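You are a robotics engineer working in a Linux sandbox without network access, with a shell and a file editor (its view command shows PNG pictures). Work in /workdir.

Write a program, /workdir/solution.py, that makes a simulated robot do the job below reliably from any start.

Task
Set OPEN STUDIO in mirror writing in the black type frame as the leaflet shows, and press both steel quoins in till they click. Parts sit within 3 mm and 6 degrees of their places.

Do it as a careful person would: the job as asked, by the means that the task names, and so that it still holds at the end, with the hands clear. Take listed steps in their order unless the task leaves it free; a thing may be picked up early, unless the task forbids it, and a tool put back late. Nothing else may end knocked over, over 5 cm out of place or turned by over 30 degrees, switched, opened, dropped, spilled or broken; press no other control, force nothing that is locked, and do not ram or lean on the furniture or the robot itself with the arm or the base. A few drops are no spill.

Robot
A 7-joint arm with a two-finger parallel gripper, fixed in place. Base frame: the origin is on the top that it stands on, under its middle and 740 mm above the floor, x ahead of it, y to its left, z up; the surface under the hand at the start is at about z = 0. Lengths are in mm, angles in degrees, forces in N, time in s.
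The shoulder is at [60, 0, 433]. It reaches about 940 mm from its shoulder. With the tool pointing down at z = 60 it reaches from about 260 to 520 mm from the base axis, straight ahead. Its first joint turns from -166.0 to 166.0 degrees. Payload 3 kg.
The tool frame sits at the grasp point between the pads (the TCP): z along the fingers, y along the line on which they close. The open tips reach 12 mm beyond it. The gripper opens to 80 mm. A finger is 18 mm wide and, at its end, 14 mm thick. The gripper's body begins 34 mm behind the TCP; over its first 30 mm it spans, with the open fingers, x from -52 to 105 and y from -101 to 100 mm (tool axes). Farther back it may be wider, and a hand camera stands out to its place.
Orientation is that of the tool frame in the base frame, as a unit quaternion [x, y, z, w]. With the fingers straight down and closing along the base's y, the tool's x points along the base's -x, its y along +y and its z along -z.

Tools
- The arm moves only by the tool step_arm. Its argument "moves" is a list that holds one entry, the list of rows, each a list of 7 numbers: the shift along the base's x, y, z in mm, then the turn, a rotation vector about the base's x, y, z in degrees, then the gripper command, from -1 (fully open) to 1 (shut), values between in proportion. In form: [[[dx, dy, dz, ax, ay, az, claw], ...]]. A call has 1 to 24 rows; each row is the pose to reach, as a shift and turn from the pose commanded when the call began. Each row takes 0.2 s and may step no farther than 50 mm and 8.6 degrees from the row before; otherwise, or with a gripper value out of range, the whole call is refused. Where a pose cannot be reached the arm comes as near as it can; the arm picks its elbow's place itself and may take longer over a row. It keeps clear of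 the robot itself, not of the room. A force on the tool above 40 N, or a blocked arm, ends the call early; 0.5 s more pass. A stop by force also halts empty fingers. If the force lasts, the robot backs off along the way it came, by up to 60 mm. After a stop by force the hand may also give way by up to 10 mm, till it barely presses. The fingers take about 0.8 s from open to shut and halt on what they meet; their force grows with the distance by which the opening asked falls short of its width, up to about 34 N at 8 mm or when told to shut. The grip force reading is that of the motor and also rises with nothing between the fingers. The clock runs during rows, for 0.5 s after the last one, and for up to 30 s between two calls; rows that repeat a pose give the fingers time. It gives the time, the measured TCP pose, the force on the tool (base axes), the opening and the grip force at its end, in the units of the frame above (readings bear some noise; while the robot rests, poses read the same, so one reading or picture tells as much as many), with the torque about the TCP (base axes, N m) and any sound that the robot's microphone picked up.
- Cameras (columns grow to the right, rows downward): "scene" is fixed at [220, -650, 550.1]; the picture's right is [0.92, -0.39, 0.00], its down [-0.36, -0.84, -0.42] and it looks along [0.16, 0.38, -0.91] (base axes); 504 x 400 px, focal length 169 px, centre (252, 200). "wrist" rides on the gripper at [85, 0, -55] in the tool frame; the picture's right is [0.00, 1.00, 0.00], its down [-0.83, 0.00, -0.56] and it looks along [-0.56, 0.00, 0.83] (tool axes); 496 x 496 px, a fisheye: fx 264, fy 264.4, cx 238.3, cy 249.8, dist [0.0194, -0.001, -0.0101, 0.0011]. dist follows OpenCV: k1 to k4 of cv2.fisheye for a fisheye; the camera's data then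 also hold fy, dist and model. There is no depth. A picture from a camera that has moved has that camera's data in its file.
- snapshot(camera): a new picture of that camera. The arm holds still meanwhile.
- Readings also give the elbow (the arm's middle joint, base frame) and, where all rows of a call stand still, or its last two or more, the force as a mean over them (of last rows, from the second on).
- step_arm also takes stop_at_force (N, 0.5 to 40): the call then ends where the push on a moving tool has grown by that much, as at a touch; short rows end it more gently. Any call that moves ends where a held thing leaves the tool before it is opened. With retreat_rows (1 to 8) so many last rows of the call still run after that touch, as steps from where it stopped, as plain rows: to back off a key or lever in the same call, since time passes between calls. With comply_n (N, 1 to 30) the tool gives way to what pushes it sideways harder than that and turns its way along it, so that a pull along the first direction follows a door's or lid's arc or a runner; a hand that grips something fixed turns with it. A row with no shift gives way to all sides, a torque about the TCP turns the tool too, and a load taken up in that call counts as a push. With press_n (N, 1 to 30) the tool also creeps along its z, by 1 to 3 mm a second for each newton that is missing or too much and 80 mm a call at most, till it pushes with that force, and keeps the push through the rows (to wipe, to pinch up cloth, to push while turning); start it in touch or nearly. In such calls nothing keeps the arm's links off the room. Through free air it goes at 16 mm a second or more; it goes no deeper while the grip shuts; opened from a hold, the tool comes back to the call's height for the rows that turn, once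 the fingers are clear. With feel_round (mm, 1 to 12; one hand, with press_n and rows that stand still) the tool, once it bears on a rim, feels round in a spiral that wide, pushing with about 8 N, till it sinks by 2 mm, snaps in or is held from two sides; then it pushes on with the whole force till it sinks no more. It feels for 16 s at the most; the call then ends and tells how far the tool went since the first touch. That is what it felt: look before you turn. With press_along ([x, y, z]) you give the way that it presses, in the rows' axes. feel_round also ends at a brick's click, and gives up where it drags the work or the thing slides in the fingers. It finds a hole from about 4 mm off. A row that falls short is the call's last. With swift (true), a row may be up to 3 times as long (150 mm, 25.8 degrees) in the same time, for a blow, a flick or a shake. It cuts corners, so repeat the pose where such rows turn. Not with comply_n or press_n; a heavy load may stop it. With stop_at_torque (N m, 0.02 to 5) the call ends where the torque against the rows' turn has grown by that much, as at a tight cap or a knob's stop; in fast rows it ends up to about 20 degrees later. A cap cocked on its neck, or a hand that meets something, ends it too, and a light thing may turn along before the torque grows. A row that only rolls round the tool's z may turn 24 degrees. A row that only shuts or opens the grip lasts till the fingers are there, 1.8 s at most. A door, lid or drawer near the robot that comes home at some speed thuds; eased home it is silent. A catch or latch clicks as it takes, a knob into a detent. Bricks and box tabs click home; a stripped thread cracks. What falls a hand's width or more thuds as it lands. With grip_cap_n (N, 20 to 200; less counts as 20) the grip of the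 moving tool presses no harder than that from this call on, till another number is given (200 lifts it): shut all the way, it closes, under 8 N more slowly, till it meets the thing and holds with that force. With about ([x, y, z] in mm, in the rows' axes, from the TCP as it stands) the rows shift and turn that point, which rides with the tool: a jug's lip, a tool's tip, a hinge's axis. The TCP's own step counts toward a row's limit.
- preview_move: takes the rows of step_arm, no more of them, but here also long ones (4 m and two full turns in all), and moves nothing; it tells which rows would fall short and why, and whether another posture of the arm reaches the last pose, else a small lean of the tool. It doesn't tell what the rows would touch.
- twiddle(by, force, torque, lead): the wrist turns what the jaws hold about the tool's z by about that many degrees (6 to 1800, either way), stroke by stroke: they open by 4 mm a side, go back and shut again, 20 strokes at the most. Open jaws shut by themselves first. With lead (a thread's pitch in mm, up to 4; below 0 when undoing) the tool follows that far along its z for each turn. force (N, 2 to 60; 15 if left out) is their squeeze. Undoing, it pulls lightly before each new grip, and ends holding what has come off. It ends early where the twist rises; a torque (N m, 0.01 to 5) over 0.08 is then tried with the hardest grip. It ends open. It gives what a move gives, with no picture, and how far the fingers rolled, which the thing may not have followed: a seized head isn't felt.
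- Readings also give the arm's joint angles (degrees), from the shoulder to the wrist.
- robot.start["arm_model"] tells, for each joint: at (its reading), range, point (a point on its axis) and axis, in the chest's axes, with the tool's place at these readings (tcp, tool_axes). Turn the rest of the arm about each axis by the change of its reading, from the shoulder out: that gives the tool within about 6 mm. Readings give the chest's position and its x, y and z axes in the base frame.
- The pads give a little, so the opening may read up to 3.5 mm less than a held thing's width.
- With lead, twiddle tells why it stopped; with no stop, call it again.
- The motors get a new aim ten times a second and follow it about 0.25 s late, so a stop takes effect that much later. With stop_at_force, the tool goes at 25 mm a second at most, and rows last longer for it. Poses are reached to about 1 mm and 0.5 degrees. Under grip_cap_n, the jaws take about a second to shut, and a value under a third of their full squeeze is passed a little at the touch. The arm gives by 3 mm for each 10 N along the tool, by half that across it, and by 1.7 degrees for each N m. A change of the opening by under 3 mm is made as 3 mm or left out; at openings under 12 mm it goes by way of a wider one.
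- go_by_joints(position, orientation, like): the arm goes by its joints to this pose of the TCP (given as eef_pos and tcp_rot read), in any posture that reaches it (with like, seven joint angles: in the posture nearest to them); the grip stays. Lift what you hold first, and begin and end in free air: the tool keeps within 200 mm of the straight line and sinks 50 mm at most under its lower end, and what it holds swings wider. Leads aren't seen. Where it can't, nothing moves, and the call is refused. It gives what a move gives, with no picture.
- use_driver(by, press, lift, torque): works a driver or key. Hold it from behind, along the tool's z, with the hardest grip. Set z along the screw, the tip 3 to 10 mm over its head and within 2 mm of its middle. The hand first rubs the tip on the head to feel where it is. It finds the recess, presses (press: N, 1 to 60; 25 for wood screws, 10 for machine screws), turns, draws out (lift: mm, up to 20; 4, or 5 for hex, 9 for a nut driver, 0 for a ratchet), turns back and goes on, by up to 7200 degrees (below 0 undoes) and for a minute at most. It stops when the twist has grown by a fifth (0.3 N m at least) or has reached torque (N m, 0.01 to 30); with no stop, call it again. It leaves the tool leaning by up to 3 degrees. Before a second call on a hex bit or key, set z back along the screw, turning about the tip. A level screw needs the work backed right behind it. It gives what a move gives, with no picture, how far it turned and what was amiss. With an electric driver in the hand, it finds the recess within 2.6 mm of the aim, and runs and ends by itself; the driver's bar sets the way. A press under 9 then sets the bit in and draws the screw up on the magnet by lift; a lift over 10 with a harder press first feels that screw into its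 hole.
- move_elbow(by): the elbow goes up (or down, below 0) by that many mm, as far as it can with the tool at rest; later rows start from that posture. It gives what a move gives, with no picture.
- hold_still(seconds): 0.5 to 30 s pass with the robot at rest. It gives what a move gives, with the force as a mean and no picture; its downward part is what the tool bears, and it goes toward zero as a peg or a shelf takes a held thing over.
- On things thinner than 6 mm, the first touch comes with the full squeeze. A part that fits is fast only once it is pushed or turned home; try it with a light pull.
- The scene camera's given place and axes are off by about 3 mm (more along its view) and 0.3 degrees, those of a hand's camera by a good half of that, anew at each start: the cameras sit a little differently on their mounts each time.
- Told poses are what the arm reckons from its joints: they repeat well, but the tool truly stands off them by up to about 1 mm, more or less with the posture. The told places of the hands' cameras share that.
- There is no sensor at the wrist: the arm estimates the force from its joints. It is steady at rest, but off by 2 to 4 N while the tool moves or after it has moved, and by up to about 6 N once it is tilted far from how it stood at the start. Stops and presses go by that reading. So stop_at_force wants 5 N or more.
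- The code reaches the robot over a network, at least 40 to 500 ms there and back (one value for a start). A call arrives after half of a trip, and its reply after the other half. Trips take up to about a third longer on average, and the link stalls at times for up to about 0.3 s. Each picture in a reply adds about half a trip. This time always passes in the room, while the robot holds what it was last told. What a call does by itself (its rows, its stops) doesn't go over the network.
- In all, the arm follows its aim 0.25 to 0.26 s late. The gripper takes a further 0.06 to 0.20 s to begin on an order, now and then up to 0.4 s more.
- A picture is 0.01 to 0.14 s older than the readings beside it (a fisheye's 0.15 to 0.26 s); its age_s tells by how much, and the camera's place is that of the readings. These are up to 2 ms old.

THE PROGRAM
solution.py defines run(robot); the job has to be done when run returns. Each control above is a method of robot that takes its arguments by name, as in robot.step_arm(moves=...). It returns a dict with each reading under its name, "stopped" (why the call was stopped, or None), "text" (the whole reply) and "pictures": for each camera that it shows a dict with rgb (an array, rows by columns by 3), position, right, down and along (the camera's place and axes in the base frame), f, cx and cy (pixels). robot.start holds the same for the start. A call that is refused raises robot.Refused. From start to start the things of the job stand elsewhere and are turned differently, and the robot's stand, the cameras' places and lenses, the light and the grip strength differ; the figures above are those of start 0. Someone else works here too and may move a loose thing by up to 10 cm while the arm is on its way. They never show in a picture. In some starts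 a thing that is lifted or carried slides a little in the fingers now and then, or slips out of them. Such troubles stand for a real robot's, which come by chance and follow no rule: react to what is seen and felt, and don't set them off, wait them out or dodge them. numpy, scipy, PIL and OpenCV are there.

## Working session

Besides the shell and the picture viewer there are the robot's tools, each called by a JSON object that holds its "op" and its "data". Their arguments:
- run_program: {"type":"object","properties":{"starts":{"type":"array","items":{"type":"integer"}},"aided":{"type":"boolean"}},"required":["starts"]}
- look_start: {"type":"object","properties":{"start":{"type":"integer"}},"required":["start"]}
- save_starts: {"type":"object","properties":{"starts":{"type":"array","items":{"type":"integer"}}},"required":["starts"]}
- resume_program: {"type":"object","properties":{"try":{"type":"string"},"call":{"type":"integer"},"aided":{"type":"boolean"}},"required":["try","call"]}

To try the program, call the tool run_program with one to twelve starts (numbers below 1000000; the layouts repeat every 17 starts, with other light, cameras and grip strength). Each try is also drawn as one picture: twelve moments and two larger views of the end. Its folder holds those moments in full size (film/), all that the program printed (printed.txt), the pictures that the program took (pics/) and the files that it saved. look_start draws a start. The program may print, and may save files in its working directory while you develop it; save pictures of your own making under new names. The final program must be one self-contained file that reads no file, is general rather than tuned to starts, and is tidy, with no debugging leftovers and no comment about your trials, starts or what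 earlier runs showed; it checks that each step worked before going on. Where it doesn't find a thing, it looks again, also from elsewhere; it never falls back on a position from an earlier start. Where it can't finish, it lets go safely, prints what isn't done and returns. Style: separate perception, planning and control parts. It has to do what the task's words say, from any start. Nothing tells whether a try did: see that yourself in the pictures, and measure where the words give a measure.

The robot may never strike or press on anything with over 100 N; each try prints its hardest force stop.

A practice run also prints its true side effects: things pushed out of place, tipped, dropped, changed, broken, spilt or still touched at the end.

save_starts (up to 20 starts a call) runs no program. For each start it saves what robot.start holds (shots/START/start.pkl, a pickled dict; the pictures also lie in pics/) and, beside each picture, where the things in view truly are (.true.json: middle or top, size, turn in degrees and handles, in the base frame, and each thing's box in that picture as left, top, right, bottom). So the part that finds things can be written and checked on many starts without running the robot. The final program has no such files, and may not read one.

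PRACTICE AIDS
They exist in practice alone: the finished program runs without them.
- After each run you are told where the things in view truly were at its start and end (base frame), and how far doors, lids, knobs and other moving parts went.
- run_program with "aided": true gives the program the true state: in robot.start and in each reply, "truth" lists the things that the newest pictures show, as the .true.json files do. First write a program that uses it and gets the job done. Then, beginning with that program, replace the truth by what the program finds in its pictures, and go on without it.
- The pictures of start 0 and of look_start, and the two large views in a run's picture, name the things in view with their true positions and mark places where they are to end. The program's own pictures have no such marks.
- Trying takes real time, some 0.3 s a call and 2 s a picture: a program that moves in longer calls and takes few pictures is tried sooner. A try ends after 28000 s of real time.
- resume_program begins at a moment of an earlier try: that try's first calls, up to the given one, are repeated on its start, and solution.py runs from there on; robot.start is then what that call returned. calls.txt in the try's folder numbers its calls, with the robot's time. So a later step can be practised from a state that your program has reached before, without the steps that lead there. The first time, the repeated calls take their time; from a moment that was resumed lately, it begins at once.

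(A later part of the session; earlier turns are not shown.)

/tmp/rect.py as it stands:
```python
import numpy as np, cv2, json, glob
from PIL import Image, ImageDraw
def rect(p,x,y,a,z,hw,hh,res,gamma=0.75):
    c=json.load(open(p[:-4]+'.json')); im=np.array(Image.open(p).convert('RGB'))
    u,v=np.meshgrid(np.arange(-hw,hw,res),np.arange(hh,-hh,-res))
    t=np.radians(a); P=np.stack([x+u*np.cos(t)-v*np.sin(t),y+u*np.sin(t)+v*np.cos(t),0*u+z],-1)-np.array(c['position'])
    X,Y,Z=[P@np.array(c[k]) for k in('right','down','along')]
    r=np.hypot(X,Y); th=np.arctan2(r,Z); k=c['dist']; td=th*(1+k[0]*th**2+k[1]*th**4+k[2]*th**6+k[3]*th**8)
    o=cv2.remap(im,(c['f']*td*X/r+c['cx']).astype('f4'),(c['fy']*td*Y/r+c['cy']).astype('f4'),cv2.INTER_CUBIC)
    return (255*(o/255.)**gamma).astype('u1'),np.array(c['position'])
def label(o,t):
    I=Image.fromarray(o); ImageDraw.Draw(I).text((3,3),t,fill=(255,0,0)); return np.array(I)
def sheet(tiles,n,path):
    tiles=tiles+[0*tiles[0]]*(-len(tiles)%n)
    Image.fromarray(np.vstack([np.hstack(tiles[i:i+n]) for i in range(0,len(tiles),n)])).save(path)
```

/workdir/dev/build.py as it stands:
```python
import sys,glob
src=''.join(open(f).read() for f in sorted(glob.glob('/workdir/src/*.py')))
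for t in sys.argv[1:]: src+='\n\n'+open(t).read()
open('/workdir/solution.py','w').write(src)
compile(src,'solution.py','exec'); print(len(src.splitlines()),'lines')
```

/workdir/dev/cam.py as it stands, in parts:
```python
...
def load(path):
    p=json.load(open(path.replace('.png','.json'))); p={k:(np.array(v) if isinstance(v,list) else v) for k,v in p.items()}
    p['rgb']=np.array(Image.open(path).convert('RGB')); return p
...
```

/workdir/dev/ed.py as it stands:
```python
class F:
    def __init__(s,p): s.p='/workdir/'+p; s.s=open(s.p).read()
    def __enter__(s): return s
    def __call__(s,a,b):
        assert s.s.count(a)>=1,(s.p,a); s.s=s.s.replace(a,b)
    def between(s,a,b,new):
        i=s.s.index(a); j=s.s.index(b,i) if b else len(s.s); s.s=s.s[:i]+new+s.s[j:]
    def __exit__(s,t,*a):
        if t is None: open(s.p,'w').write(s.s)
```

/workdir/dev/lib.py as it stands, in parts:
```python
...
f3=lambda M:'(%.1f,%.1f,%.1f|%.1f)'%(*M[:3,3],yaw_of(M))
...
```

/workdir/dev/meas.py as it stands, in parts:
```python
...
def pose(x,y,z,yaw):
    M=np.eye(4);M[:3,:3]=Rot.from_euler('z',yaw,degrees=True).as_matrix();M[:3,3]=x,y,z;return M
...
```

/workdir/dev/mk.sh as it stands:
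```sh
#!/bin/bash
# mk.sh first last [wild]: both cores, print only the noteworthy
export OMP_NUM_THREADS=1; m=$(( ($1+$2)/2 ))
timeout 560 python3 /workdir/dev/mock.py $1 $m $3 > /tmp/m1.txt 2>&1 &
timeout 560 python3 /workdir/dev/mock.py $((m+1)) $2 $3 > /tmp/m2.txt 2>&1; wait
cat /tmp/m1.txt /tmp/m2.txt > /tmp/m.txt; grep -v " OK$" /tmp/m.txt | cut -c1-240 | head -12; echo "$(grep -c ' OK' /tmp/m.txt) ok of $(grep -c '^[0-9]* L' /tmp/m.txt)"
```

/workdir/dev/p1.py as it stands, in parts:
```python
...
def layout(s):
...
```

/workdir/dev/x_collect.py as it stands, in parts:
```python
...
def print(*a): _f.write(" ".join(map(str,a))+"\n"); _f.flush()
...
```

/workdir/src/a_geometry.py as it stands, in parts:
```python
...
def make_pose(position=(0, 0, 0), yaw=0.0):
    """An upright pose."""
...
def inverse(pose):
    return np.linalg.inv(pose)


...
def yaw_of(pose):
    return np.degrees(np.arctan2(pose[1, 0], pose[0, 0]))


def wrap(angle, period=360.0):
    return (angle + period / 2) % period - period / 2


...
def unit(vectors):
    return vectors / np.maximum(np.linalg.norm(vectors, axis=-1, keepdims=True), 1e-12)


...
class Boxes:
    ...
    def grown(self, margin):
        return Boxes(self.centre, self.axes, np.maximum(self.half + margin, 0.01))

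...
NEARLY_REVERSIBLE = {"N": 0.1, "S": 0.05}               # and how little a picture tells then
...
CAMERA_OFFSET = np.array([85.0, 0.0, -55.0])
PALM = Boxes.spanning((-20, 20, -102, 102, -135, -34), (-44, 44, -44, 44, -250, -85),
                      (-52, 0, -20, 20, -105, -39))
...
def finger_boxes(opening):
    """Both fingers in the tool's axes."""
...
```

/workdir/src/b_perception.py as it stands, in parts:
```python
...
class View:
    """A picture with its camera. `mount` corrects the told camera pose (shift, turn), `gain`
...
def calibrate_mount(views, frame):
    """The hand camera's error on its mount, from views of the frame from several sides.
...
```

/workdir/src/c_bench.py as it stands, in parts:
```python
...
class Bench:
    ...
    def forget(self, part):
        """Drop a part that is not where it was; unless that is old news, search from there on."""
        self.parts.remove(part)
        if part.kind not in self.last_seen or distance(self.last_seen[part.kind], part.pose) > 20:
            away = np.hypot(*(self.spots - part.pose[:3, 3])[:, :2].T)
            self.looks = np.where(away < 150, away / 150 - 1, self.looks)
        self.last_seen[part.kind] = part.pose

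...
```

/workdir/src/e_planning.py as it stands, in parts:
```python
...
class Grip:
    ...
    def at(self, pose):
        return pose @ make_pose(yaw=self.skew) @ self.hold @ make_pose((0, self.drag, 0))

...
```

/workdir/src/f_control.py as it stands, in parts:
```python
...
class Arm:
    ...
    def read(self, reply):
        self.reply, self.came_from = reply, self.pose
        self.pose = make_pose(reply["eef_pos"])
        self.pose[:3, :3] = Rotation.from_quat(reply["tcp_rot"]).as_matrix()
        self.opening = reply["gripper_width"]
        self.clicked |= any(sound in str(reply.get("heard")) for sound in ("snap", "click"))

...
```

View /workdir/v/n366.png

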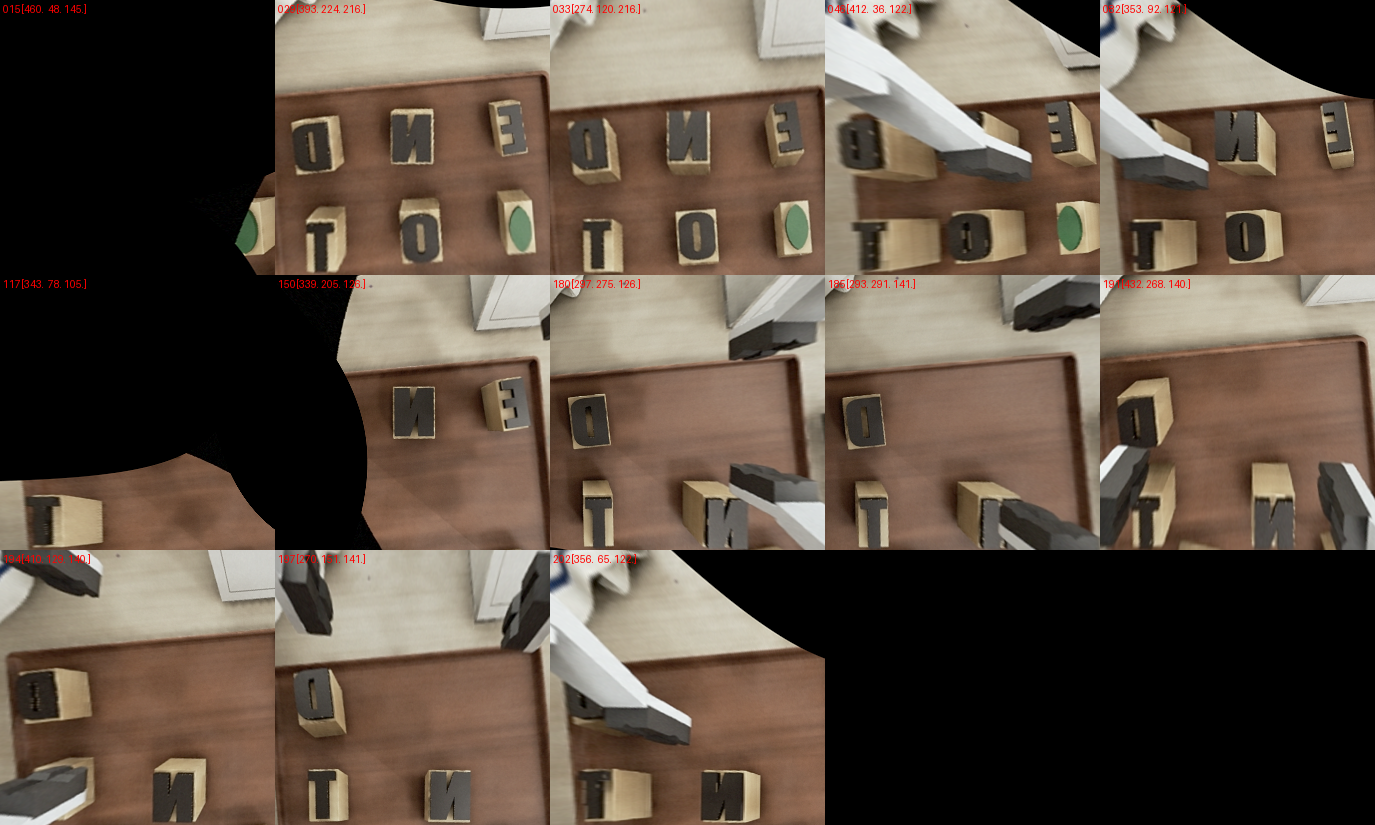

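```bash
cd /workdir && sed -n '/^def guess_tilted/,$p' src/b_perception.py | cut -c1-130; sed -n 165,180p src/a_geometry.py; grep -n '"leaf"' src/*.py | cut -c1-200; sed -n 1,64p src/c_bench.py; cat dev/mock.py | head -120 | cut -c1-190
```

```text
def guess_tilted(views, kind, point):
    """Rough poses for a part near a point whose top shows, at whatever tilt."""
    images = [view.rgb @ (1, 0, -1) if kind == WIDE else top_features(view.rgb, kind, 10)[0]
              for view in views]
    step, count = (6, 3) if kind in SPACERS else (18, 4)
    planes = [make_pose((*point[:2], 28), turn) @ turned((tilt, 0, 0))
              for tilt in step * np.arange(count) for turn in
              np.linspace(0, 360, round(360 / step * np.sin(np.radians(tilt))) or 1, False)]
    tops = [match for axes in planes
            for match in sweep(views, images, axes, top_pattern(kind), *template_span(kind, 2))]
    return [top @ make_pose((0, 0, -min(SIZE[kind][2], 21.5))) for top in best_first(tops)]


def fit_tilted(views, kind, guess, hiders):
    """The fit of a part whose top shows, and how much it looks like its kind."""
    good = [view for view in views if facing(view, guess)]
    fit = fit_pose(good, part_shape(kind), guess, FALLEN, hiders, FALLEN_REACHES)
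    return fit, max((likeness(view, kind, fit.pose, hiders) for view in good), default=0.0)


def guess_toppled(views, kind, point):
    """Rough poses for a block near a point that lies on a side or stands on an end, by the
    plain wooden face that is then on top."""
    images, guesses = [view.rgb @ (0, 1, -1) for view in views], []
    for up in (0, 1) if kind in TYPE else ():
        half = np.array([SIZE[kind][1 - up], BODY_HEIGHT]) / 2
        lying = (make_pose((0, half[1], -SIZE[kind][up] / 2)) @ turned((90, 0, 0))
                 @ make_pose(yaw=90 * (1 - up)))
        tops = sweep(views, images, make_pose((*point[:2], 28)),
                     lambda p: band(p, half, -6, 0) - band(p, half, 0, 5), np.hypot(*half) + 7,
                     np.arange(0, 180, 10))
        turns = (0, 90) if np.ptp(half) < 3 else (0,)
        guesses += [(top @ make_pose(yaw=turn) @ lying, score)
                    for (top, score), turn in product(tops, turns)]
    return best_first(guesses)


def inked_share(views, kind, pose):
    """How much of the face of a supposed block looks like ink beside the wood of its body."""
    rim = GLYPHS[kind].rim
    points = apply(pose, np.vstack([(0, 0, BODY_HEIGHT / 2), rim.points - 1.5 * rim.outward]))
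    reds = [view.colours(view.project(points)[None])[0, :, 0]
            for view in views if facing(view, pose)]
    return np.mean([red[1:] < 0.4 * red[0] for red in reds]) if reds else 0.0


def fit_toppled(views, kind, guess, hiders):
    """The fit of a block by its body, with its face on the inked side, and how inked that is."""
    size, middle = (*SIZE[kind][:2], BODY_HEIGHT), make_pose((0, 0, BODY_HEIGHT / 2))
    fit = fit_pose(views, lambda eye: box_edges(size, eye), guess, FALLEN, hiders, FALLEN_REACHES)
    ways = [fit.pose @ middle @ turned(turn) @ inverse(middle)
            for turn in (np.zeros(3), *(180 * np.eye(3)))]
    fit.pose = max(ways, key=lambda pose: inked_share(views, kind, pose))
    return fit, inked_share(views, kind, fit.pose)
                 "2.5,-12.2"]),
    "I": (14.0, ["-3.9,19 3.9,19 3.9,-19 -3.9,-19"]),
}
NARROW, WIDE, QUOIN = "narrow spacer", "wide spacer", "quoin"
SPACERS = (NARROW, WIDE)
SIZE = {kind: np.array([width, BLOCK_DEPTH, TYPE_HEIGHT]) for kind, (width, _) in TYPE.items()}
SIZE.update({NARROW: np.array([157.8, 11.6, 16]), WIDE: np.array([157.8, 15.7, 16]),
             QUOIN: np.array([45.6, 23.7, 18])})
REVERSIBLE = {"leaf", "O", "I", NARROW, WIDE, QUOIN}   # the same after half a turn
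NEARLY_REVERSIBLE = {"N": 0.1, "S": 0.05}               # and how little a picture tells then

# The leaflet's two lines, each from right to left, and the spacer that follows each.
LINES = [(["leaf", "O", "P", "E", "N", "leaf"], NARROW), (["S", "T", "U", "D", "I", "O"], WIDE)]
STOCK = Counter([kind for letters, spacer in LINES for kind in (*letters, spacer)] + [QUOIN] * 2)

FRAME_OUTER, FRAME_INNER = np.array([93.0, 81.7]), np.array([80.0, 68.75])   # half sizes
src/a_geometry.py:138:    "leaf": (22.5, ["0,18 2.5,16.7 5.2,13.4 7.5,8.6 8.6,3.6 8.7,0 8.6,-3.6 7.5,-8.6 5.2,-13.4 "
src/a_geometry.py:173:REVERSIBLE = {"leaf", "O", "I", NARROW, WIDE, QUOIN}   # the same after half a turn
src/a_geometry.py:177:LINES = [(["leaf", "O", "P", "E", "N", "leaf"], NARROW), (["S", "T", "U", "D", "I", "O"], WIDE)]
src/b_perception.py:539:    if kind in TYPE and (np.median(red[dark]) < -0.1) != (kind == "leaf"):


# ======================================================================================
# Perception: what is known about the bench
# ======================================================================================

@dataclass(eq=False)
class Part:
    kind: str
    pose: np.ndarray
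    quality: float = 1.0
    seated: bool = False   # at its place, where only a clear shift counts
    failed: tuple = ()     # holds in which it could not be taken or set down

    def body(self):
        return solid(self.kind).at(self.pose)


class Bench:
    """Where the trays, the leaflet, the frame and the loose parts were last seen. `looks` counts
    how often each of some `spots` was seen from above; the fewer, the more it is worth a look."""

    def __init__(self, trays, leaflet, frame):
        self.trays, self.leaflet, self.frame = trays, leaflet, frame
        self.parts, self.last_seen = [], {}
        grid = product(range(-480, 481, 40), range(-280, 121, 40), [TYPE_HEIGHT])
        spots = apply(between(trays), list(grid))
        self.spots = spots[~STAND.grown(10).hide(np.array([0, 0, 3000]), spots)]
        off_tray = [abs(apply(inverse(tray), self.spots)[:, :2]).max(1) for tray in trays]
        self.looks = np.min(off_tray, 0) / 300

    def in_frame(self, point):
        return (abs(apply(inverse(self.frame), point)[:2]) < FRAME_INNER).all()

    def floor(self, point):
        """The height of the surface under a point."""
        if self.in_frame(point):
            return BED
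        on_tray = any((abs(apply(inverse(t), point)[:2]) < TRAY_HALF).all() for t in self.trays)
        return TRAY_FLOOR if on_tray else 0.0

    def bodies(self, without=None):
        return sum((part.body() for part in self.parts if part is not without), Boxes())

    def furniture(self):
        return STAND + BACKGROUND.at(self.leaflet)

    def obstacles(self, without=None):
        return (STAND.grown(4) + BACKGROUND.at(self.leaflet) + TABLE + TRAY_BODY.at(self.trays)
                + FRAME_BODY.at(self.frame) + self.bodies(without))

    def surroundings(self):
        """All that stands around the frame."""
        loose = [part.body() for part in self.parts if not self.in_frame(part.pose[:3, 3])]
        return sum(loose, STAND.grown(4) + BACKGROUND.at(self.leaflet) + TRAY_BODY.at(self.trays))

    def missing(self):
        return list(STOCK - Counter(part.kind for part in self.parts))

    def move_frame(self, pose):
        """Take a new pose of the frame; what lies in it goes along."""
        for part in self.parts:
            if self.in_frame(part.pose[:3, 3]):
                part.pose = pose @ inverse(self.frame) @ part.pose
# offline kinematic mock: python3 dev/mock.py FIRST LAST [wild] ; V=1 for a trace
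exec(open('/workdir/dev/p1.py').read().split("if __name__")[0])
import os,traceback
V=os.environ.get('V'); LENS=dict(f=264,fy=264.4,cx=238.3,cy=249.8,dist=[0.0194,-0.001,-0.0101,0.0011],model='fisheye',rgb=np.zeros((496,496,3),np.uint8))
CAM=np.eye(4); CAM[:3,:3]=np.column_stack([(0,1,0),unit(np.array([-.83,0,-.56])),unit(np.array([-.56,0,.83]))]); CAM[:3,3]=CAMERA_OFFSET
def say(*a):
    if V: print(W.calls,*a)
def free_spot(B,p,r,rng,turn=180):
    for _ in range(200):
        d=rng.uniform(20,r); a=rng.uniform(0,6.3); xy=p.pose[:2,3]+d*np.array([np.cos(a),np.sin(a)])
        q=make_pose((*xy,B.floor((*xy,0))),yaw_of(p.pose)+rng.uniform(-turn,turn)); b=solid(p.kind).at(raised(q,.5))
        if (not b.grown((6,6,0)).overlaps(B.obstacles(without=p)).any() and not b.grown((25,25,80)).overlaps(B.furniture()).any() and not B.in_frame(q[:3,3])
            and np.hypot(*(xy-(60,0)))<800): return q
class World:
    class Refused(Exception): pass
    def __init__(s,seed,wild):
        s.rng=rng=np.random.default_rng(seed); s.B=B=layout(seed%17); s.calls=0; s.events=[]; s.held=None; s.w=80.; s.locked=set()
        B.leaflet=B.leaflet@make_pose((rng.uniform(-5,5),rng.uniform(-2,4),0))
        if wild:
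            for _ in range(300):
                f=make_pose(apply(between(B.trays),(rng.uniform(-45,45),rng.uniform(-70,50),0)),rng.uniform(0,360)); b=FRAME_BODY.at(raised(f,.5))
                if not b.grown((6,6,0)).overlaps(TRAY_BODY.at(B.trays)+B.bodies()+B.furniture()).any(): B.frame=f; break
            for p in rng.choice([p for p in B.parts if p.kind in TYPE],2,replace=False):
                q=free_spot(B,p,100,rng); p.pose=p.pose if q is None else q
        c=between(B.trays)[:2,3]; s.pose=tool_pose((*c,200),bearing_of(tool_pose((*c,200)))+45); s.aim=s.pose
        s.bias=rng.normal(0,.7,3)*(1,1,.3); s.mover=rng.integers(0,25); s.slip=rng.random()<.4
        s.start=s.reply(None)
    def reply(s,stopped,**k): return dict(stopped=stopped,eef_pos=s.pose[:3,3].copy(),tcp_rot=Rotation.from_matrix(s.pose[:3,:3]).as_quat(),gripper_width=s.w,elbow=SHOULDER,**{'joint angles'
    def preview_move(s,moves): s.calls+=1; return {}
    def move_elbow(s,by): return s.reply(None)
    def snapshot(s,camera):
        s.calls+=1; c=s.pose@CAM
        return {'pictures':{'wrist':dict(LENS,position=c[:3,3],right=c[:3,0],down=c[:3,1],along=c[:3,2])}}
    def settle(s,p):
        p.pose=make_pose((*p.pose[:2,3],s.B.floor(p.pose[:3,3])),yaw_of(p.pose))
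    def claw(s,w):
        B=s.B
        if s.held and w>s.w+1: s.settle(s.held); s.held=None
        if not s.held and w<s.w:
            gap=Boxes.spanning((-9,9,-s.w/2,s.w/2,-6,12)).at(s.pose)
            hit=[p for p in B.parts if gap.overlaps(p.body()).any()]
            if len(hit)>1: s.events.append('two in grip')
            if hit:
                p=hit[0]; y=s.pose[:3,1]; ax=int(abs(y@p.pose[:3,1])>abs(y@p.pose[:3,0])); a=p.pose[:3,ax]*np.sign(p.pose[:3,ax]@y)
                if w<SIZE[p.kind][ax]:
                    p.pose=p.pose@make_pose(yaw=np.degrees(np.arcsin(np.cross(a,y)[2]))); p.pose[:3,3]+=y*(y@(s.pose[:3,3]-p.pose[:3,3]))
                    s.held=p; s.rel=inverse(s.pose)@p.pose; s.w=SIZE[p.kind][ax]-.4; say('grasp',p.kind,f3(p.pose),'ax',ax,'lean %.0f'%np.degrees(np.arccos(min(1,-s.pose[2,2]))),'z %.0f'%s.p
        if not s.held: s.w=w
    def step_arm(s,moves,stop_at_force=None):
        s.calls+=1; B=s.B; rng=s.rng; R=np.array(moves[0]); assert len(R)<=24
        d=np.diff(np.vstack([np.zeros(7),R]),axis=0); assert np.linalg.norm(d[:,:3],axis=1).max()<=50,'step'
        rr=Rotation.from_rotvec(np.vstack([np.zeros(3),R[:,3:6]]),degrees=True); assert np.degrees((rr[1:]*rr[:-1].inv()).magnitude()).max()<=8.6,'turn'
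        s.claw(40*(1-R[0,6])); P=[]; last=s.pose; stick=rng.uniform(-.6,.6,3)*(abs(R[-1,:3]).max()>.01)
        for r in R:
            g=np.eye(4); g[:3,:3]=turned(r[3:6])[:3,:3]@s.aim[:3,:3]; g[:3,3]=s.aim[:3,3]+r[:3]
            n=int(np.linalg.norm(g[:3,3]-last[:3,3])/(.4 if stop_at_force or abs(d[:,:3]).max()<4 else 6))+1
            for t in np.arange(1,n+1)/n:
                q=g.copy(); q[:3,3]=last[:3,3]*(1-t)+g[:3,3]*t; P.append(q)
            last=g
        P=np.array(P); way=P[-1,:3,3]-s.pose[:3,3]; level=abs(way[2])<.5*np.hypot(*way[:2])
        if not s.held and np.linalg.norm(way)>100:
            s.mover-=1
            if s.mover==0:
                p=min((p for p in B.parts),key=lambda p:distance(p.pose,P[-1])); q=None if B.in_frame(p.pose[:3,3]) else free_spot(B,p,100,rng,40)
                if q is not None: p.pose=q; say('MOVED',p.kind)
        if s.held and s.slip and np.linalg.norm(way)>30 and way[2]>-5 and rng.random()<.04:
            s.rel=inverse(s.pose)@raised(s.pose@s.rel,-rng.uniform(3,9)); say('SLIDE')
        pushed=None
        if s.w<1 and level and stop_at_force:
            c=[p for p in B.parts if finger_boxes(0).at(P).overlaps(p.body()).any()]; pushed=min(c,key=lambda p:abs((inverse(B.frame)@p.pose)[0,3]-(inverse(B.frame)@s.pose)[0,3]),default=Non
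        body=(PALM+CAMERA_BODY+finger_boxes(s.w)).grown(-.5)
        if s.held: body=body+solid(s.held.kind).grown((-.7,-.7,-.2)).at(s.rel)
        O=STAND+BACKGROUND.at(B.leaflet)+TABLE+TRAY_BODY.at(B.trays)+FRAME_BODY.at(B.frame)+sum((p.body() for p in B.parts if p is not s.held and p is not pushed),Boxes())
        H=body.at(P).overlaps(O).reshape(len(P),-1); H&=~body.at(s.pose).overlaps(O); hit=H.any(1); stopped=None; extra={}
        end=P[-1]
        if hit.any() and abs(R[:,:6]).max()>.01:
            i=np.argmax(hit); k=np.argmax(H[i]); q=min((p for p in B.parts),key=lambda p:distance(p.pose,s.pose))
            if q.kind==QUOIN and s.w<1 and way[2]<-15 and distance(q.pose,s.pose)<13:
                if rng.random()<.8 and q not in s.locked: s.locked.add(q); extra['heard']='snap'
            elif not stop_at_force and k<len(body.half)-bool(s.held): s.events.append('hit %d@%d'%(k,s.calls))
            elif not stop_at_force and level: s.events.append('load hit@%d'%s.calls); say('LOADHIT',f3(s.pose),f3(P[i]),f3(P[-1]),f3(P[i]@s.rel),np.nonzero(O.overlaps(body.at(P[i]))))
            elif k<5: s.events.append('palm touch@%d'%s.calls)
            if stop_at_force or way[2]<0: stopped='force'; end=P[i-1] if i else s.pose; say('stop',k)
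        if pushed:
            F=inverse(B.frame); home=min((pl for pl in lay_out() if pl.kind==pushed.kind),key=lambda pl:abs(pl.home[0,3]-(F@pushed.pose)[0,3]))
            for _ in range(300):
                if not finger_boxes(0).at(end).overlaps(pushed.body()).any() or (F@pushed.pose)[1,3]>=home.home[1,3]: break
                q=F@pushed.pose; pushed.pose=B.frame@make_pose((q[0,3],q[1,3]+.25,BED),180*round(yaw_of(q)/180))
        if pushed: say('pushed',pushed.kind,f3(inverse(B.frame)@pushed.pose),'tool',f3(inverse(B.frame)@end),stopped)
        s.aim=end; s.pose=make_pose(0*stick if stopped else stick*(1,1,.5))@end
        if s.held: s.held.pose=s.pose@s.rel
        return s.reply(stopped,**extra)
def noisy(pose,k=1.):
    r=W.rng; return make_pose(W.pose[:3,:3]@W.bias*(1,1,0)*.6)@pose@make_pose((*r.normal(0,.3*k,2),0),r.normal(0,.3*k))
def _judge(b,view,kind,guess,hiders,span):
    for p in W.B.parts:
        e=inverse(guess)@p.pose; per=180 if kind in REVERSIBLE else 360
        if p.kind==kind and p is not W.held and (abs(e[:2,3])<np.array(span[:2])+2).all() and abs(wrap(yaw_of(e),per))<12 and abs(e[2,3])<4:
            q=noisy(guess@make_pose((*e[:2,3],0),wrap(yaw_of(e),per)),(.3 if kind in SPACERS else 1)*(4 if W.rng.random()<.01 else 1)); return Part(kind,q,.85),Fit(q,.9,.9,1)
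    return Part(kind,guess,0.),Fit(guess,.2,.2,1)
Bench.judge=_judge
def guess_parts(view,kinds,hiders):
    for p in W.B.parts:
        if p.kind in kinds and distance(p.pose,view.pose)<min(1.4*view.eye[2],230)-30:
            t=p.pose[:3,3]+(0,0,min(SIZE[p.kind][2],21.5))
            if view.shows(t[None],hiders)[0]: yield p.kind,make_pose(view.eye+(t-view.eye)*(25-view.eye[2])/(t[2]-view.eye[2]),yaw_of(p.pose))
def fit_held(view,kind,guess,closing):
    t=W.held.pose; t=t@make_pose(yaw=180) if abs(wrap(yaw_of(t)-yaw_of(guess)))>90 else t
    return Fit(make_pose(W.pose[:3,:3]@W.bias*(1,1,0)*.4)@noisy(t,.4),.9,.9,1)
def _track(b,view): b.move_frame(noisy(W.B.frame,.5)); return True
Bench.track_frame=_track
Bench.track_trays=lambda b,v:None
def _fallen(b,views,kind):
    for p in W.B.parts:
        if p.kind==kind and distance(p.pose,b.last_seen[kind])<56 and all(distance(p.pose,q.pose)>8 for q in b.parts): return Part(kind,noisy(p.pose),.8)
Bench.locate_fallen=_fallen
def _survey(j):
    B=W.B; j.bench=Bench(B.trays,noisy(B.leaflet,.5)@make_pose((0,W.rng.normal(0,.7),0)),noisy(B.frame)); j.bench.parts=[Part(p.kind,noisy(p.pose,1.5),.8) for p in B.parts]; W.job=j
Job.survey=_survey
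_ti=Trouble.__init__
```

```bash
cd /workdir && python3 - <<'EOF'
exec(open('/tmp/rect.py').read())
T=[]
for p in sorted(glob.glob('runs/055_start364/pics/*_wrist.png'))[:24]:
    o,e=rect(p,460,320,0,15,180,180,1.6)
    if np.hypot(e[0]-460,e[1]-320)<260: T.append(label(o,p[-13:-10]+str(np.round(e))))
print(len(T)); sheet(T[:12],6,'v/f364.png')
EOF
```

```text
20
```

View /workdir/v/f364.png

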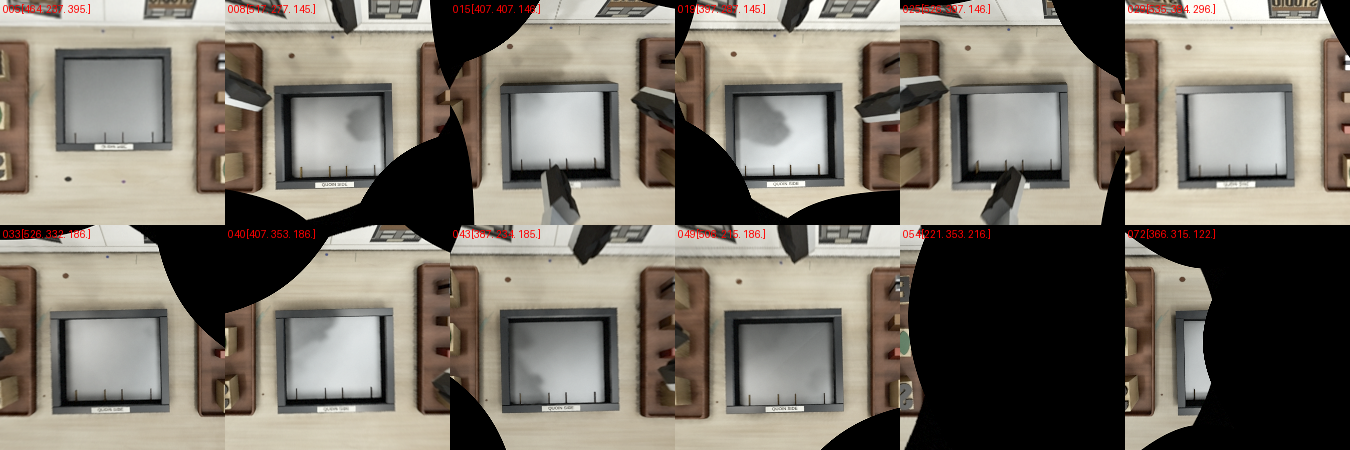

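```bash
cd /workdir && python3 - <<'EOF'
exec(open('/workdir/dev/ed.py').read())
with F('src/c_bench.py') as f:
    f('''    def locate_fallen(self, views, kind):
''','''    def lies_as_before(self, kind, pose):
        """Whether a part points much as it did when last seen, or at first as the tray does.
        That decides for one that looks nearly the same either way round."""
        turn = inverse(self.last_seen.get(kind, self.trays[0])) @ pose
        return turn[0, 0] + turn[1, 1] > 0

    def locate_fallen(self, views, kind):
''')
    f('''                fit, alike = refine(views, kind, guess, hiders)
''','''                fit, alike = refine(views, kind, guess, hiders)
                if kind in NEARLY_REVERSIBLE and not self.lies_as_before(kind, fit.pose):
                    fit.pose = fit.pose @ make_pose(yaw=180)
''')
    f('''                if kind in NEARLY_REVERSIBLE:   # in doubt, it lies the way it did, or the tray does
                    turn = yaw_of(part.pose) - yaw_of(self.last_seen.get(kind, self.trays[0]))
                    part.quality += NEARLY_REVERSIBLE[kind] * (abs(wrap(turn)) < 90)
''','''                if kind in NEARLY_REVERSIBLE and self.lies_as_before(kind, part.pose):
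                    part.quality += NEARLY_REVERSIBLE[kind]
''')
EOF
python3 dev/build.py; diff solution.py final_055.py; sed -n 135,168p src/a_geometry.py; sed -n '/^def likeness/,/^def guess_tilted/p' src/b_perception.py | cut -c1-120; head -30 dev/p1.py | cut -c1-200
```

```text
2294 lines
1013,1018d1012
<     def lies_as_before(self, kind, pose):
<         """Whether a part points much as it did when last seen, or at first as the tray does.
<         That decides for one that looks nearly the same either way round."""
<         turn = inverse(self.last_seen.get(kind, self.trays[0])) @ pose
<         return turn[0, 0] + turn[1, 1] > 0
< 
1032,1033d1025
<                 if kind in NEARLY_REVERSIBLE and not self.lies_as_before(kind, fit.pose):
<                     fit.pose = fit.pose @ make_pose(yaw=180)
1084,1085c1076,1078
<                 if kind in NEARLY_REVERSIBLE and self.lies_as_before(kind, part.pose):
<                     part.quality += NEARLY_REVERSIBLE[kind]
---
>                 if kind in NEARLY_REVERSIBLE:   # in doubt, it lies the way it did, or the tray does
>                     turn = yaw_of(part.pose) - yaw_of(self.last_seen.get(kind, self.trays[0]))
>                     part.quality += NEARLY_REVERSIBLE[kind] * (abs(wrap(turn)) < 90)

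# Width of each type block and the outline of its raised face (clockwise; holes the other way).
TYPE = {
    "leaf": (22.5, ["0,18 2.5,16.7 5.2,13.4 7.5,8.6 8.6,3.6 8.7,0 8.6,-3.6 7.5,-8.6 5.2,-13.4 "
                    "2.5,-16.7 0,-18 -2.5,-16.7 -5.2,-13.4 -7.5,-8.6 -8.6,-3.6 -8.7,0 -8.6,3.6 "
                    "-7.5,8.6 -5.2,13.4 -2.5,16.7"]),
    "O": (32.0, ["0,19 4.6,18.6 8.8,17.5 12.2,15.2 14.2,11.7 14.5,7 14.5,-7 14.2,-11.7 "
                 "12.2,-15.2 8.8,-17.5 4.6,-18.6 0,-19 -4.6,-18.6 -8.8,-17.5 -12.2,-15.2 "
                 "-14.2,-11.7 -14.5,-7 -14.5,7 -14.2,11.7 -12.2,15.2 -8.8,17.5 -4.6,18.6",
                 "-2.2,11.3 -2.75,9 -2.75,-9 -2.2,-11.3 0,-12.1 2.2,-11.3 2.75,-9 2.75,9 "
                 "2.2,11.3 0,12.1"]),
    "P": (26.1, ["11.6,19 11.6,-19 2.2,-19 2.2,-4 -3,-4 -6.9,-3.1 -9.7,-0.8 -11.2,2.9 -11.6,8.1 "
                 "-11,12.8 -9.2,16.3 -6.3,18.2 -2.5,19",
                 "2.2,11.9 -0.2,11.9 -1.6,10.6 -1.7,7.7 -1.4,4.5 -0.1,3.2 2.2,3.1"]),
    "E": (21.0, ["-8.4,19 9,19 9,-19 -9,-19 -9,-11.5 0.1,-11.5 0.1,-2.9 -8.1,-2.9 -8.1,4.2 "
                 "0.1,4.2 0.1,11.5 -8.4,11.5"]),
    "N": (34.1, ["-15.5,19 -3.4,19 -3,2.5 2.5,19 15.5,19 15.5,-19 3.2,-19 3.1,-1.9 -3.2,-19 "
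                 "-15.5,-19"]),
    "S": (27.5, ["-11.9,8 -11.4,12.2 -9.8,15.6 -6.7,17.8 -2.7,18.8 2,19 6.8,18 10.1,15.8 "
                 "11.9,12.4 12.3,8.3 10.7,4.4 7.5,1.3 2.6,-2.1 -0.9,-5.1 -2.3,-7.8 -2.2,-10.5 "
                 "0,-12.1 2.2,-11.2 2.5,-7.9 2.4,-4.8 12.3,-4.8 12.3,-10.3 11,-14.5 8.3,-17.2 "
                 "4.2,-18.6 -1,-19 -5.7,-18.4 -9.4,-16.4 -11.5,-12.6 -12.3,-7.3 -11.6,-3.9 "
                 "-9.1,-0.3 -4.3,3.5 -0.2,6.4 2.3,9 2.5,11.2 0.3,12.2 -1.6,11 -2,8"]),
    "T": (24.0, ["-10.5,19 10.5,19 10.5,11.6 4.8,11.6 4.8,-19 -4.8,-19 -4.8,11.6 -10.5,11.6"]),
    "U": (29.0, ["-12.9,19 -2.6,19 -2.6,-9.3 -2.1,-11.3 0,-12.1 2.1,-11.3 2.6,-9.3 2.6,19 "
                 "12.9,19 12.9,-8.6 12.3,-12.7 10,-16.3 5.9,-18.4 0,-19 -5.9,-18.4 -10,-16.3 "
                 "-12.3,-12.7 -12.9,-8.6"]),
    "D": (30.5, ["13.7,19 13.7,-19 -3,-19 -7.7,-18.2 -11.4,-16.1 -13.5,-12.2 -13.7,-6.7 "
                 "-13.7,6.7 -13.5,12.2 -11.4,16.1 -7.7,18.2 -3,19",
                 "2.5,12.2 -0.8,12.1 -2.2,11.3 -2.5,9.1 -2.5,-9.1 -2.2,-11.3 -0.8,-12.1 "
                 "2.5,-12.2"]),
    "I": (14.0, ["-3.9,19 3.9,19 3.9,-19 -3.9,-19"]),
}
NARROW, WIDE, QUOIN = "narrow spacer", "wide spacer", "quoin"
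def likeness(view, kind, pose, hiders):
    """How well the top of a supposed part shows the colours of its kind, from 0 to 1."""
    x, y, z = SIZE[kind]
    grid = np.array(list(product(np.arange(0.8 - x / 2, x / 2 - 0.5),
                                 np.arange(0.8 - y / 2, y / 2 - 0.5), [min(z, BODY_HEIGHT)])))
    grid = grid[view.shows(apply(pose, grid), hiders)]
    if len(grid) < 100:
        return 0.0
    rgb = view.colours(view.project(apply(pose, grid))[None])[0]
    light, red, yellow = tones(rgb)
    warmth = red + yellow
    if kind in SPACERS:
        is_red = np.median(red - yellow) > 0.15
        return float(np.median(warmth) > 0.2 and is_red == (kind == NARROW))
    dark = (darkness(kind, grid) if kind == QUOIN else
            GLYPHS[kind].shades(grid, apply(inverse(pose), view.eye)))
    if dark.all() or not dark.any() or (np.median(warmth[~dark]) < 0.14) != (kind == QUOIN):
        return 0.0
    if kind in TYPE and (np.median(red[dark]) < -0.1) != (kind == "leaf"):
        return 0.0
    cues = [light + warmth, rgb @ (1, 0, -1)] if kind in TYPE else [light]
    return max(0.0, *(np.corrcoef(cue, ~dark)[0, 1] for cue in cues))


def top_features(rgb, kind, blur):
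    """Images in which the top of a part of this kind looks like its template."""
    light, red, yellow = tones(rgb)
    contrast = np.tanh((light + red - cv2.GaussianBlur(light + red, (0, 0), blur)) / 0.15)
    warmth = cv2.GaussianBlur(red + yellow, (0, 0), 1)
    inked = np.where(contrast > 0, contrast, contrast * ramp(warmth, 0.7, 0.35))
    steel = np.where(contrast > 0, contrast * (2 * ramp(warmth, 0.5, 0.2) - 1), inked)
    return {NARROW: [red - yellow], WIDE: [contrast, red + yellow],
            QUOIN: [steel]}.get(kind, [inked])


def template_span(kind, coarseness):
    """Half the size of a part's template, and the turns at which to try it."""
    half = np.hypot(*SIZE[kind][:2]) / 2 + (8 if kind in SPACERS else 0)
    return half, np.arange(0, 180 if kind in REVERSIBLE else 360, coarseness * min(7.5, 220 / half))


def guess_parts(view, kinds, hiders):
    """Rough poses, as kind and pose of the top, for parts around the point under the camera.
    The fewer kinds are sought, the more guesses each gets."""
    height = TYPE_HEIGHT + 2
    rgb, seen, points = view.from_above((*view.eye[:2], height), min(1.4 * view.eye[2], 230), 1.5,
                                        hiders)
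    for kind in kinds:
        for image in top_features(rgb, kind, 4):
            image = np.where(seen, image, np.median(image[seen]))
            for pose, _ in best_matches(image, points, top_pattern(kind), *template_span(kind, 1),
                                        max(4, 36 // len(kinds)), 14):
                yield kind, raised(pose, height)


# ======================================================================================
# Perception: parts that have fallen
# ======================================================================================

def facing(view, pose):
    """How squarely a camera looks on the top of something at this pose, from 0 to 1."""
    return ramp(unit(view.eye - pose[:3, 3]) @ pose[:3, 2], 0.25, 0.6)


def sweep(views, images, axes, paint, half, yaws):
    """Lay an image of each view over the others on a stack of planes around some axes. Gives
    the poses, with their scores, at which a template answers most there."""
    line, levels = np.arange(-56 - half, 56 + half, 2), np.arange(-60, 61, 5)
    stack = np.stack(np.meshgrid(levels, line, line, indexing="ij")[::-1], -1)
    stack = stack.reshape(-1, len(line), 3)
    points, weights = apply(axes, stack), [facing(view, axes) for view in views]
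    blend = np.zeros(points.shape[:2])
    for view, image, weight in zip(views, images, weights):
        if weight:
            pixels = view.project(points).astype(np.float32)
            blend += weight * cv2.remap(image.astype(np.float32), pixels, None, cv2.INTER_LINEAR)
    possible = (points[..., 2] > 8) & (points[..., 2] < 75)
    blend = possible * (blend - np.median(blend[possible])) / np.sqrt(max(sum(weights), 1))
    sheet = 2.0 * np.dstack(np.meshgrid(range(len(line)), range(len(stack))))
    for pose, score in best_matches(blend, sheet, paint, half, yaws, 16, 14):
        column, row = np.round(pose[:2, 3] / 2).astype(int)
        yield axes @ make_pose(stack[row, column], yaw_of(pose)), score


def best_first(matches):
    return [pose for pose, _ in sorted(matches, key=lambda match: -match[1])]


def guess_tilted(views, kind, point):
exec(open('/workdir/dev/lib.py').read())
def layout(s):
    T=[]
    for c in('scene','wrist'):
        for t in json.load(open(f'/workdir/shots/{s}/pics/000_{c}.true.json'))['things']:
            if not any(u['name']==t['name'] and u['centre']==t['centre'] for u in T): T.append(t)
    P=tparts(T); g=lambda k:[p for p in P if p.kind==k][0]
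    q=g(QUOIN); P.append(Part(QUOIN,q.pose@make_pose((90,0,0))))
    n=g('N').pose; t1=make_pose((*n[:2,3],0),yaw_of(n)+5)@make_pose((-5,-80,0)); t2=raised(g(NARROW).pose,-5.3)@make_pose((26,22,0))
    F=[t for t in T if t['name']=='type frame'][0]
    mid=between([t1,t2]); mid=make_pose(mid[:3,3],round(yaw_of(mid)/45)*45)
    B=Bench([t1,t2],mid@make_pose((-30,148,0)),make_pose((*F['centre'][:2],0),F['yaw'])); B.parts=P
    return B
if __name__=='__main__':
  for s in range(17):
    B=layout(s); cur=tool_pose((*B.frame[:2,3],90)); out=[]; t0=time.time(); done=[]
    for place in lay_out():
        part=min((p for p in B.parts if p.kind==place.kind and p not in done),key=lambda p:distance(p.pose,B.trays[0]))
        g=next(setting_grips(B,part,part.pose,place,cur),None); note=''
        if g is None:
            f=next(fetching_grips(B,part),None)
            if f is None: note='NOFETCH'
            else:
                r=next(resting_poses(B,part,f.hold,f.width,place,f.at(part.pose)),None)
                note='fetch(l%.0f,d%d,s%d,a%d)'%(np.degrees(np.arccos(-f.hold[2,2])),f.drag,f.skew,f.closing)
                if r is None: note+='NOREST'
                else: part.pose=r; g=next(setting_grips(B,part,part.pose,place,cur),None)
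        if g:
            if g.drag: note+='d%d'%g.drag
            if g.hold[2,2]>-.99: note+='L%.0f'%np.degrees(np.arccos(-g.hold[2,2]))
```

```bash
cd /workdir && cat > /tmp/rep.py <<'EOF'
exec(open('/workdir/dev/p1.py').read().split("if __name__")[0])
from PIL import Image
def pic(p):
    c=json.load(open(p+'.json')); c['rgb']=np.array(Image.open(p+'.png').convert('RGB')); return c
def view(p):
    c=pic(p); cam=np.eye(4); cam[:3,:3]=np.column_stack([c[k] for k in('right','down','along')]); cam[:3,3]=c['position']
    CAM=np.eye(4); CAM[:3,:3]=np.column_stack([(0,1,0),unit(np.array([-.83,0,-.56])),unit(np.array([-.56,0,.83]))]); CAM[:3,3]=CAMERA_OFFSET
    return View(c,hand=(PALM+finger_boxes(80)).grown(1.5).at(cam@inverse(CAM)))
V=[view(f'/workdir/runs/055_start366/pics/{n}_wrist') for n in (185,191,194,197)]
for use in (False,True):
    B=layout(9); n=[p for p in B.parts if p.kind=='N'][0]
    B.parts=[p for p in B.parts if p.kind not in('leaf','O','P','E')]; B.forget(n)
    if not use: B.lies_as_before=lambda k,p:True
    r=B.locate_fallen(V,'N'); print('rule' if use else 'no rule','was',f3(n.pose),'found',r and (f3(r.pose),round(r.quality,2)))
EOF
OMP_NUM_THREADS=1 python3 /tmp/rep.py
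```

```text
no rule was (350.0,209.0,5.3|-50.0) found ('(302.6,131.0,6.6|-50.9)', np.float64(0.7))
rule was (350.0,209.0,5.3|-50.0) found ('(302.6,131.0,6.6|-50.9)', np.float64(0.7))
```

```bash
cd /workdir && sed -i '/^V=\[view/,$d' /tmp/rep.py && cat >> /tmp/rep.py <<'EOF'
V0=[view(f'/workdir/runs/055_start366/pics/{n}_wrist') for n in (185,191,194,197)]
C=[view(p[:-4]) for p in sorted(__import__('glob').glob('/workdir/runs/055_start366/pics/*_wrist.png'))[2:6]]
mount,_,sup=calibrate_mount(C,layout(9).frame); print('mount',np.round(mount,2),round(sup,2))
V=[View(v.picture,mount,v.hand) for v in V0]
for use,flip in ((False,0),(True,0),(True,180)):
    B=layout(9); n=[p for p in B.parts if p.kind=='N'][0]; n.pose=n.pose@make_pose(yaw=flip)
    B.parts=[p for p in B.parts if p.kind not in('leaf','O','P','E')]; B.forget(n)
    if not use: B.lies_as_before=lambda k,p:True
    r=B.locate_fallen(V,'N'); print('rule' if use else 'no rule','was',f3(n.pose),'found',r and (f3(r.pose),round(r.quality,2)))
EOF
OMP_NUM_THREADS=1 python3 /tmp/rep.py; bash dev/mk.sh 0 25
```

```text
mount [ 0.05 -0.8  -0.14 -0.05  0.11  0.07] 0.76
no rule was (350.0,209.0,5.3|-50.0) found ('(301.8,130.6,5.6|129.2)', np.float64(0.71))
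rule was (350.0,209.0,5.3|-50.0) found ('(301.8,130.6,5.6|-50.8)', np.float64(0.71))
rule was (350.0,209.0,5.3|130.0) found ('(301.8,130.6,5.6|129.2)', np.float64(0.71))
6 L6 30s 477 OK quoin did not click x1;
26 ok of 26
```

```bash
cd /workdir && python3 dev/build.py && rm -rf src_bak10 && cp -r src src_bak10 && cp solution.py final_056.py && awk 'length>100' solution.py | wc -l && ls runs | grep -E "start(368|369|371|372|374|375|376|378|380|382|383|384)$" | head
```

```text
2294 lines
0
```

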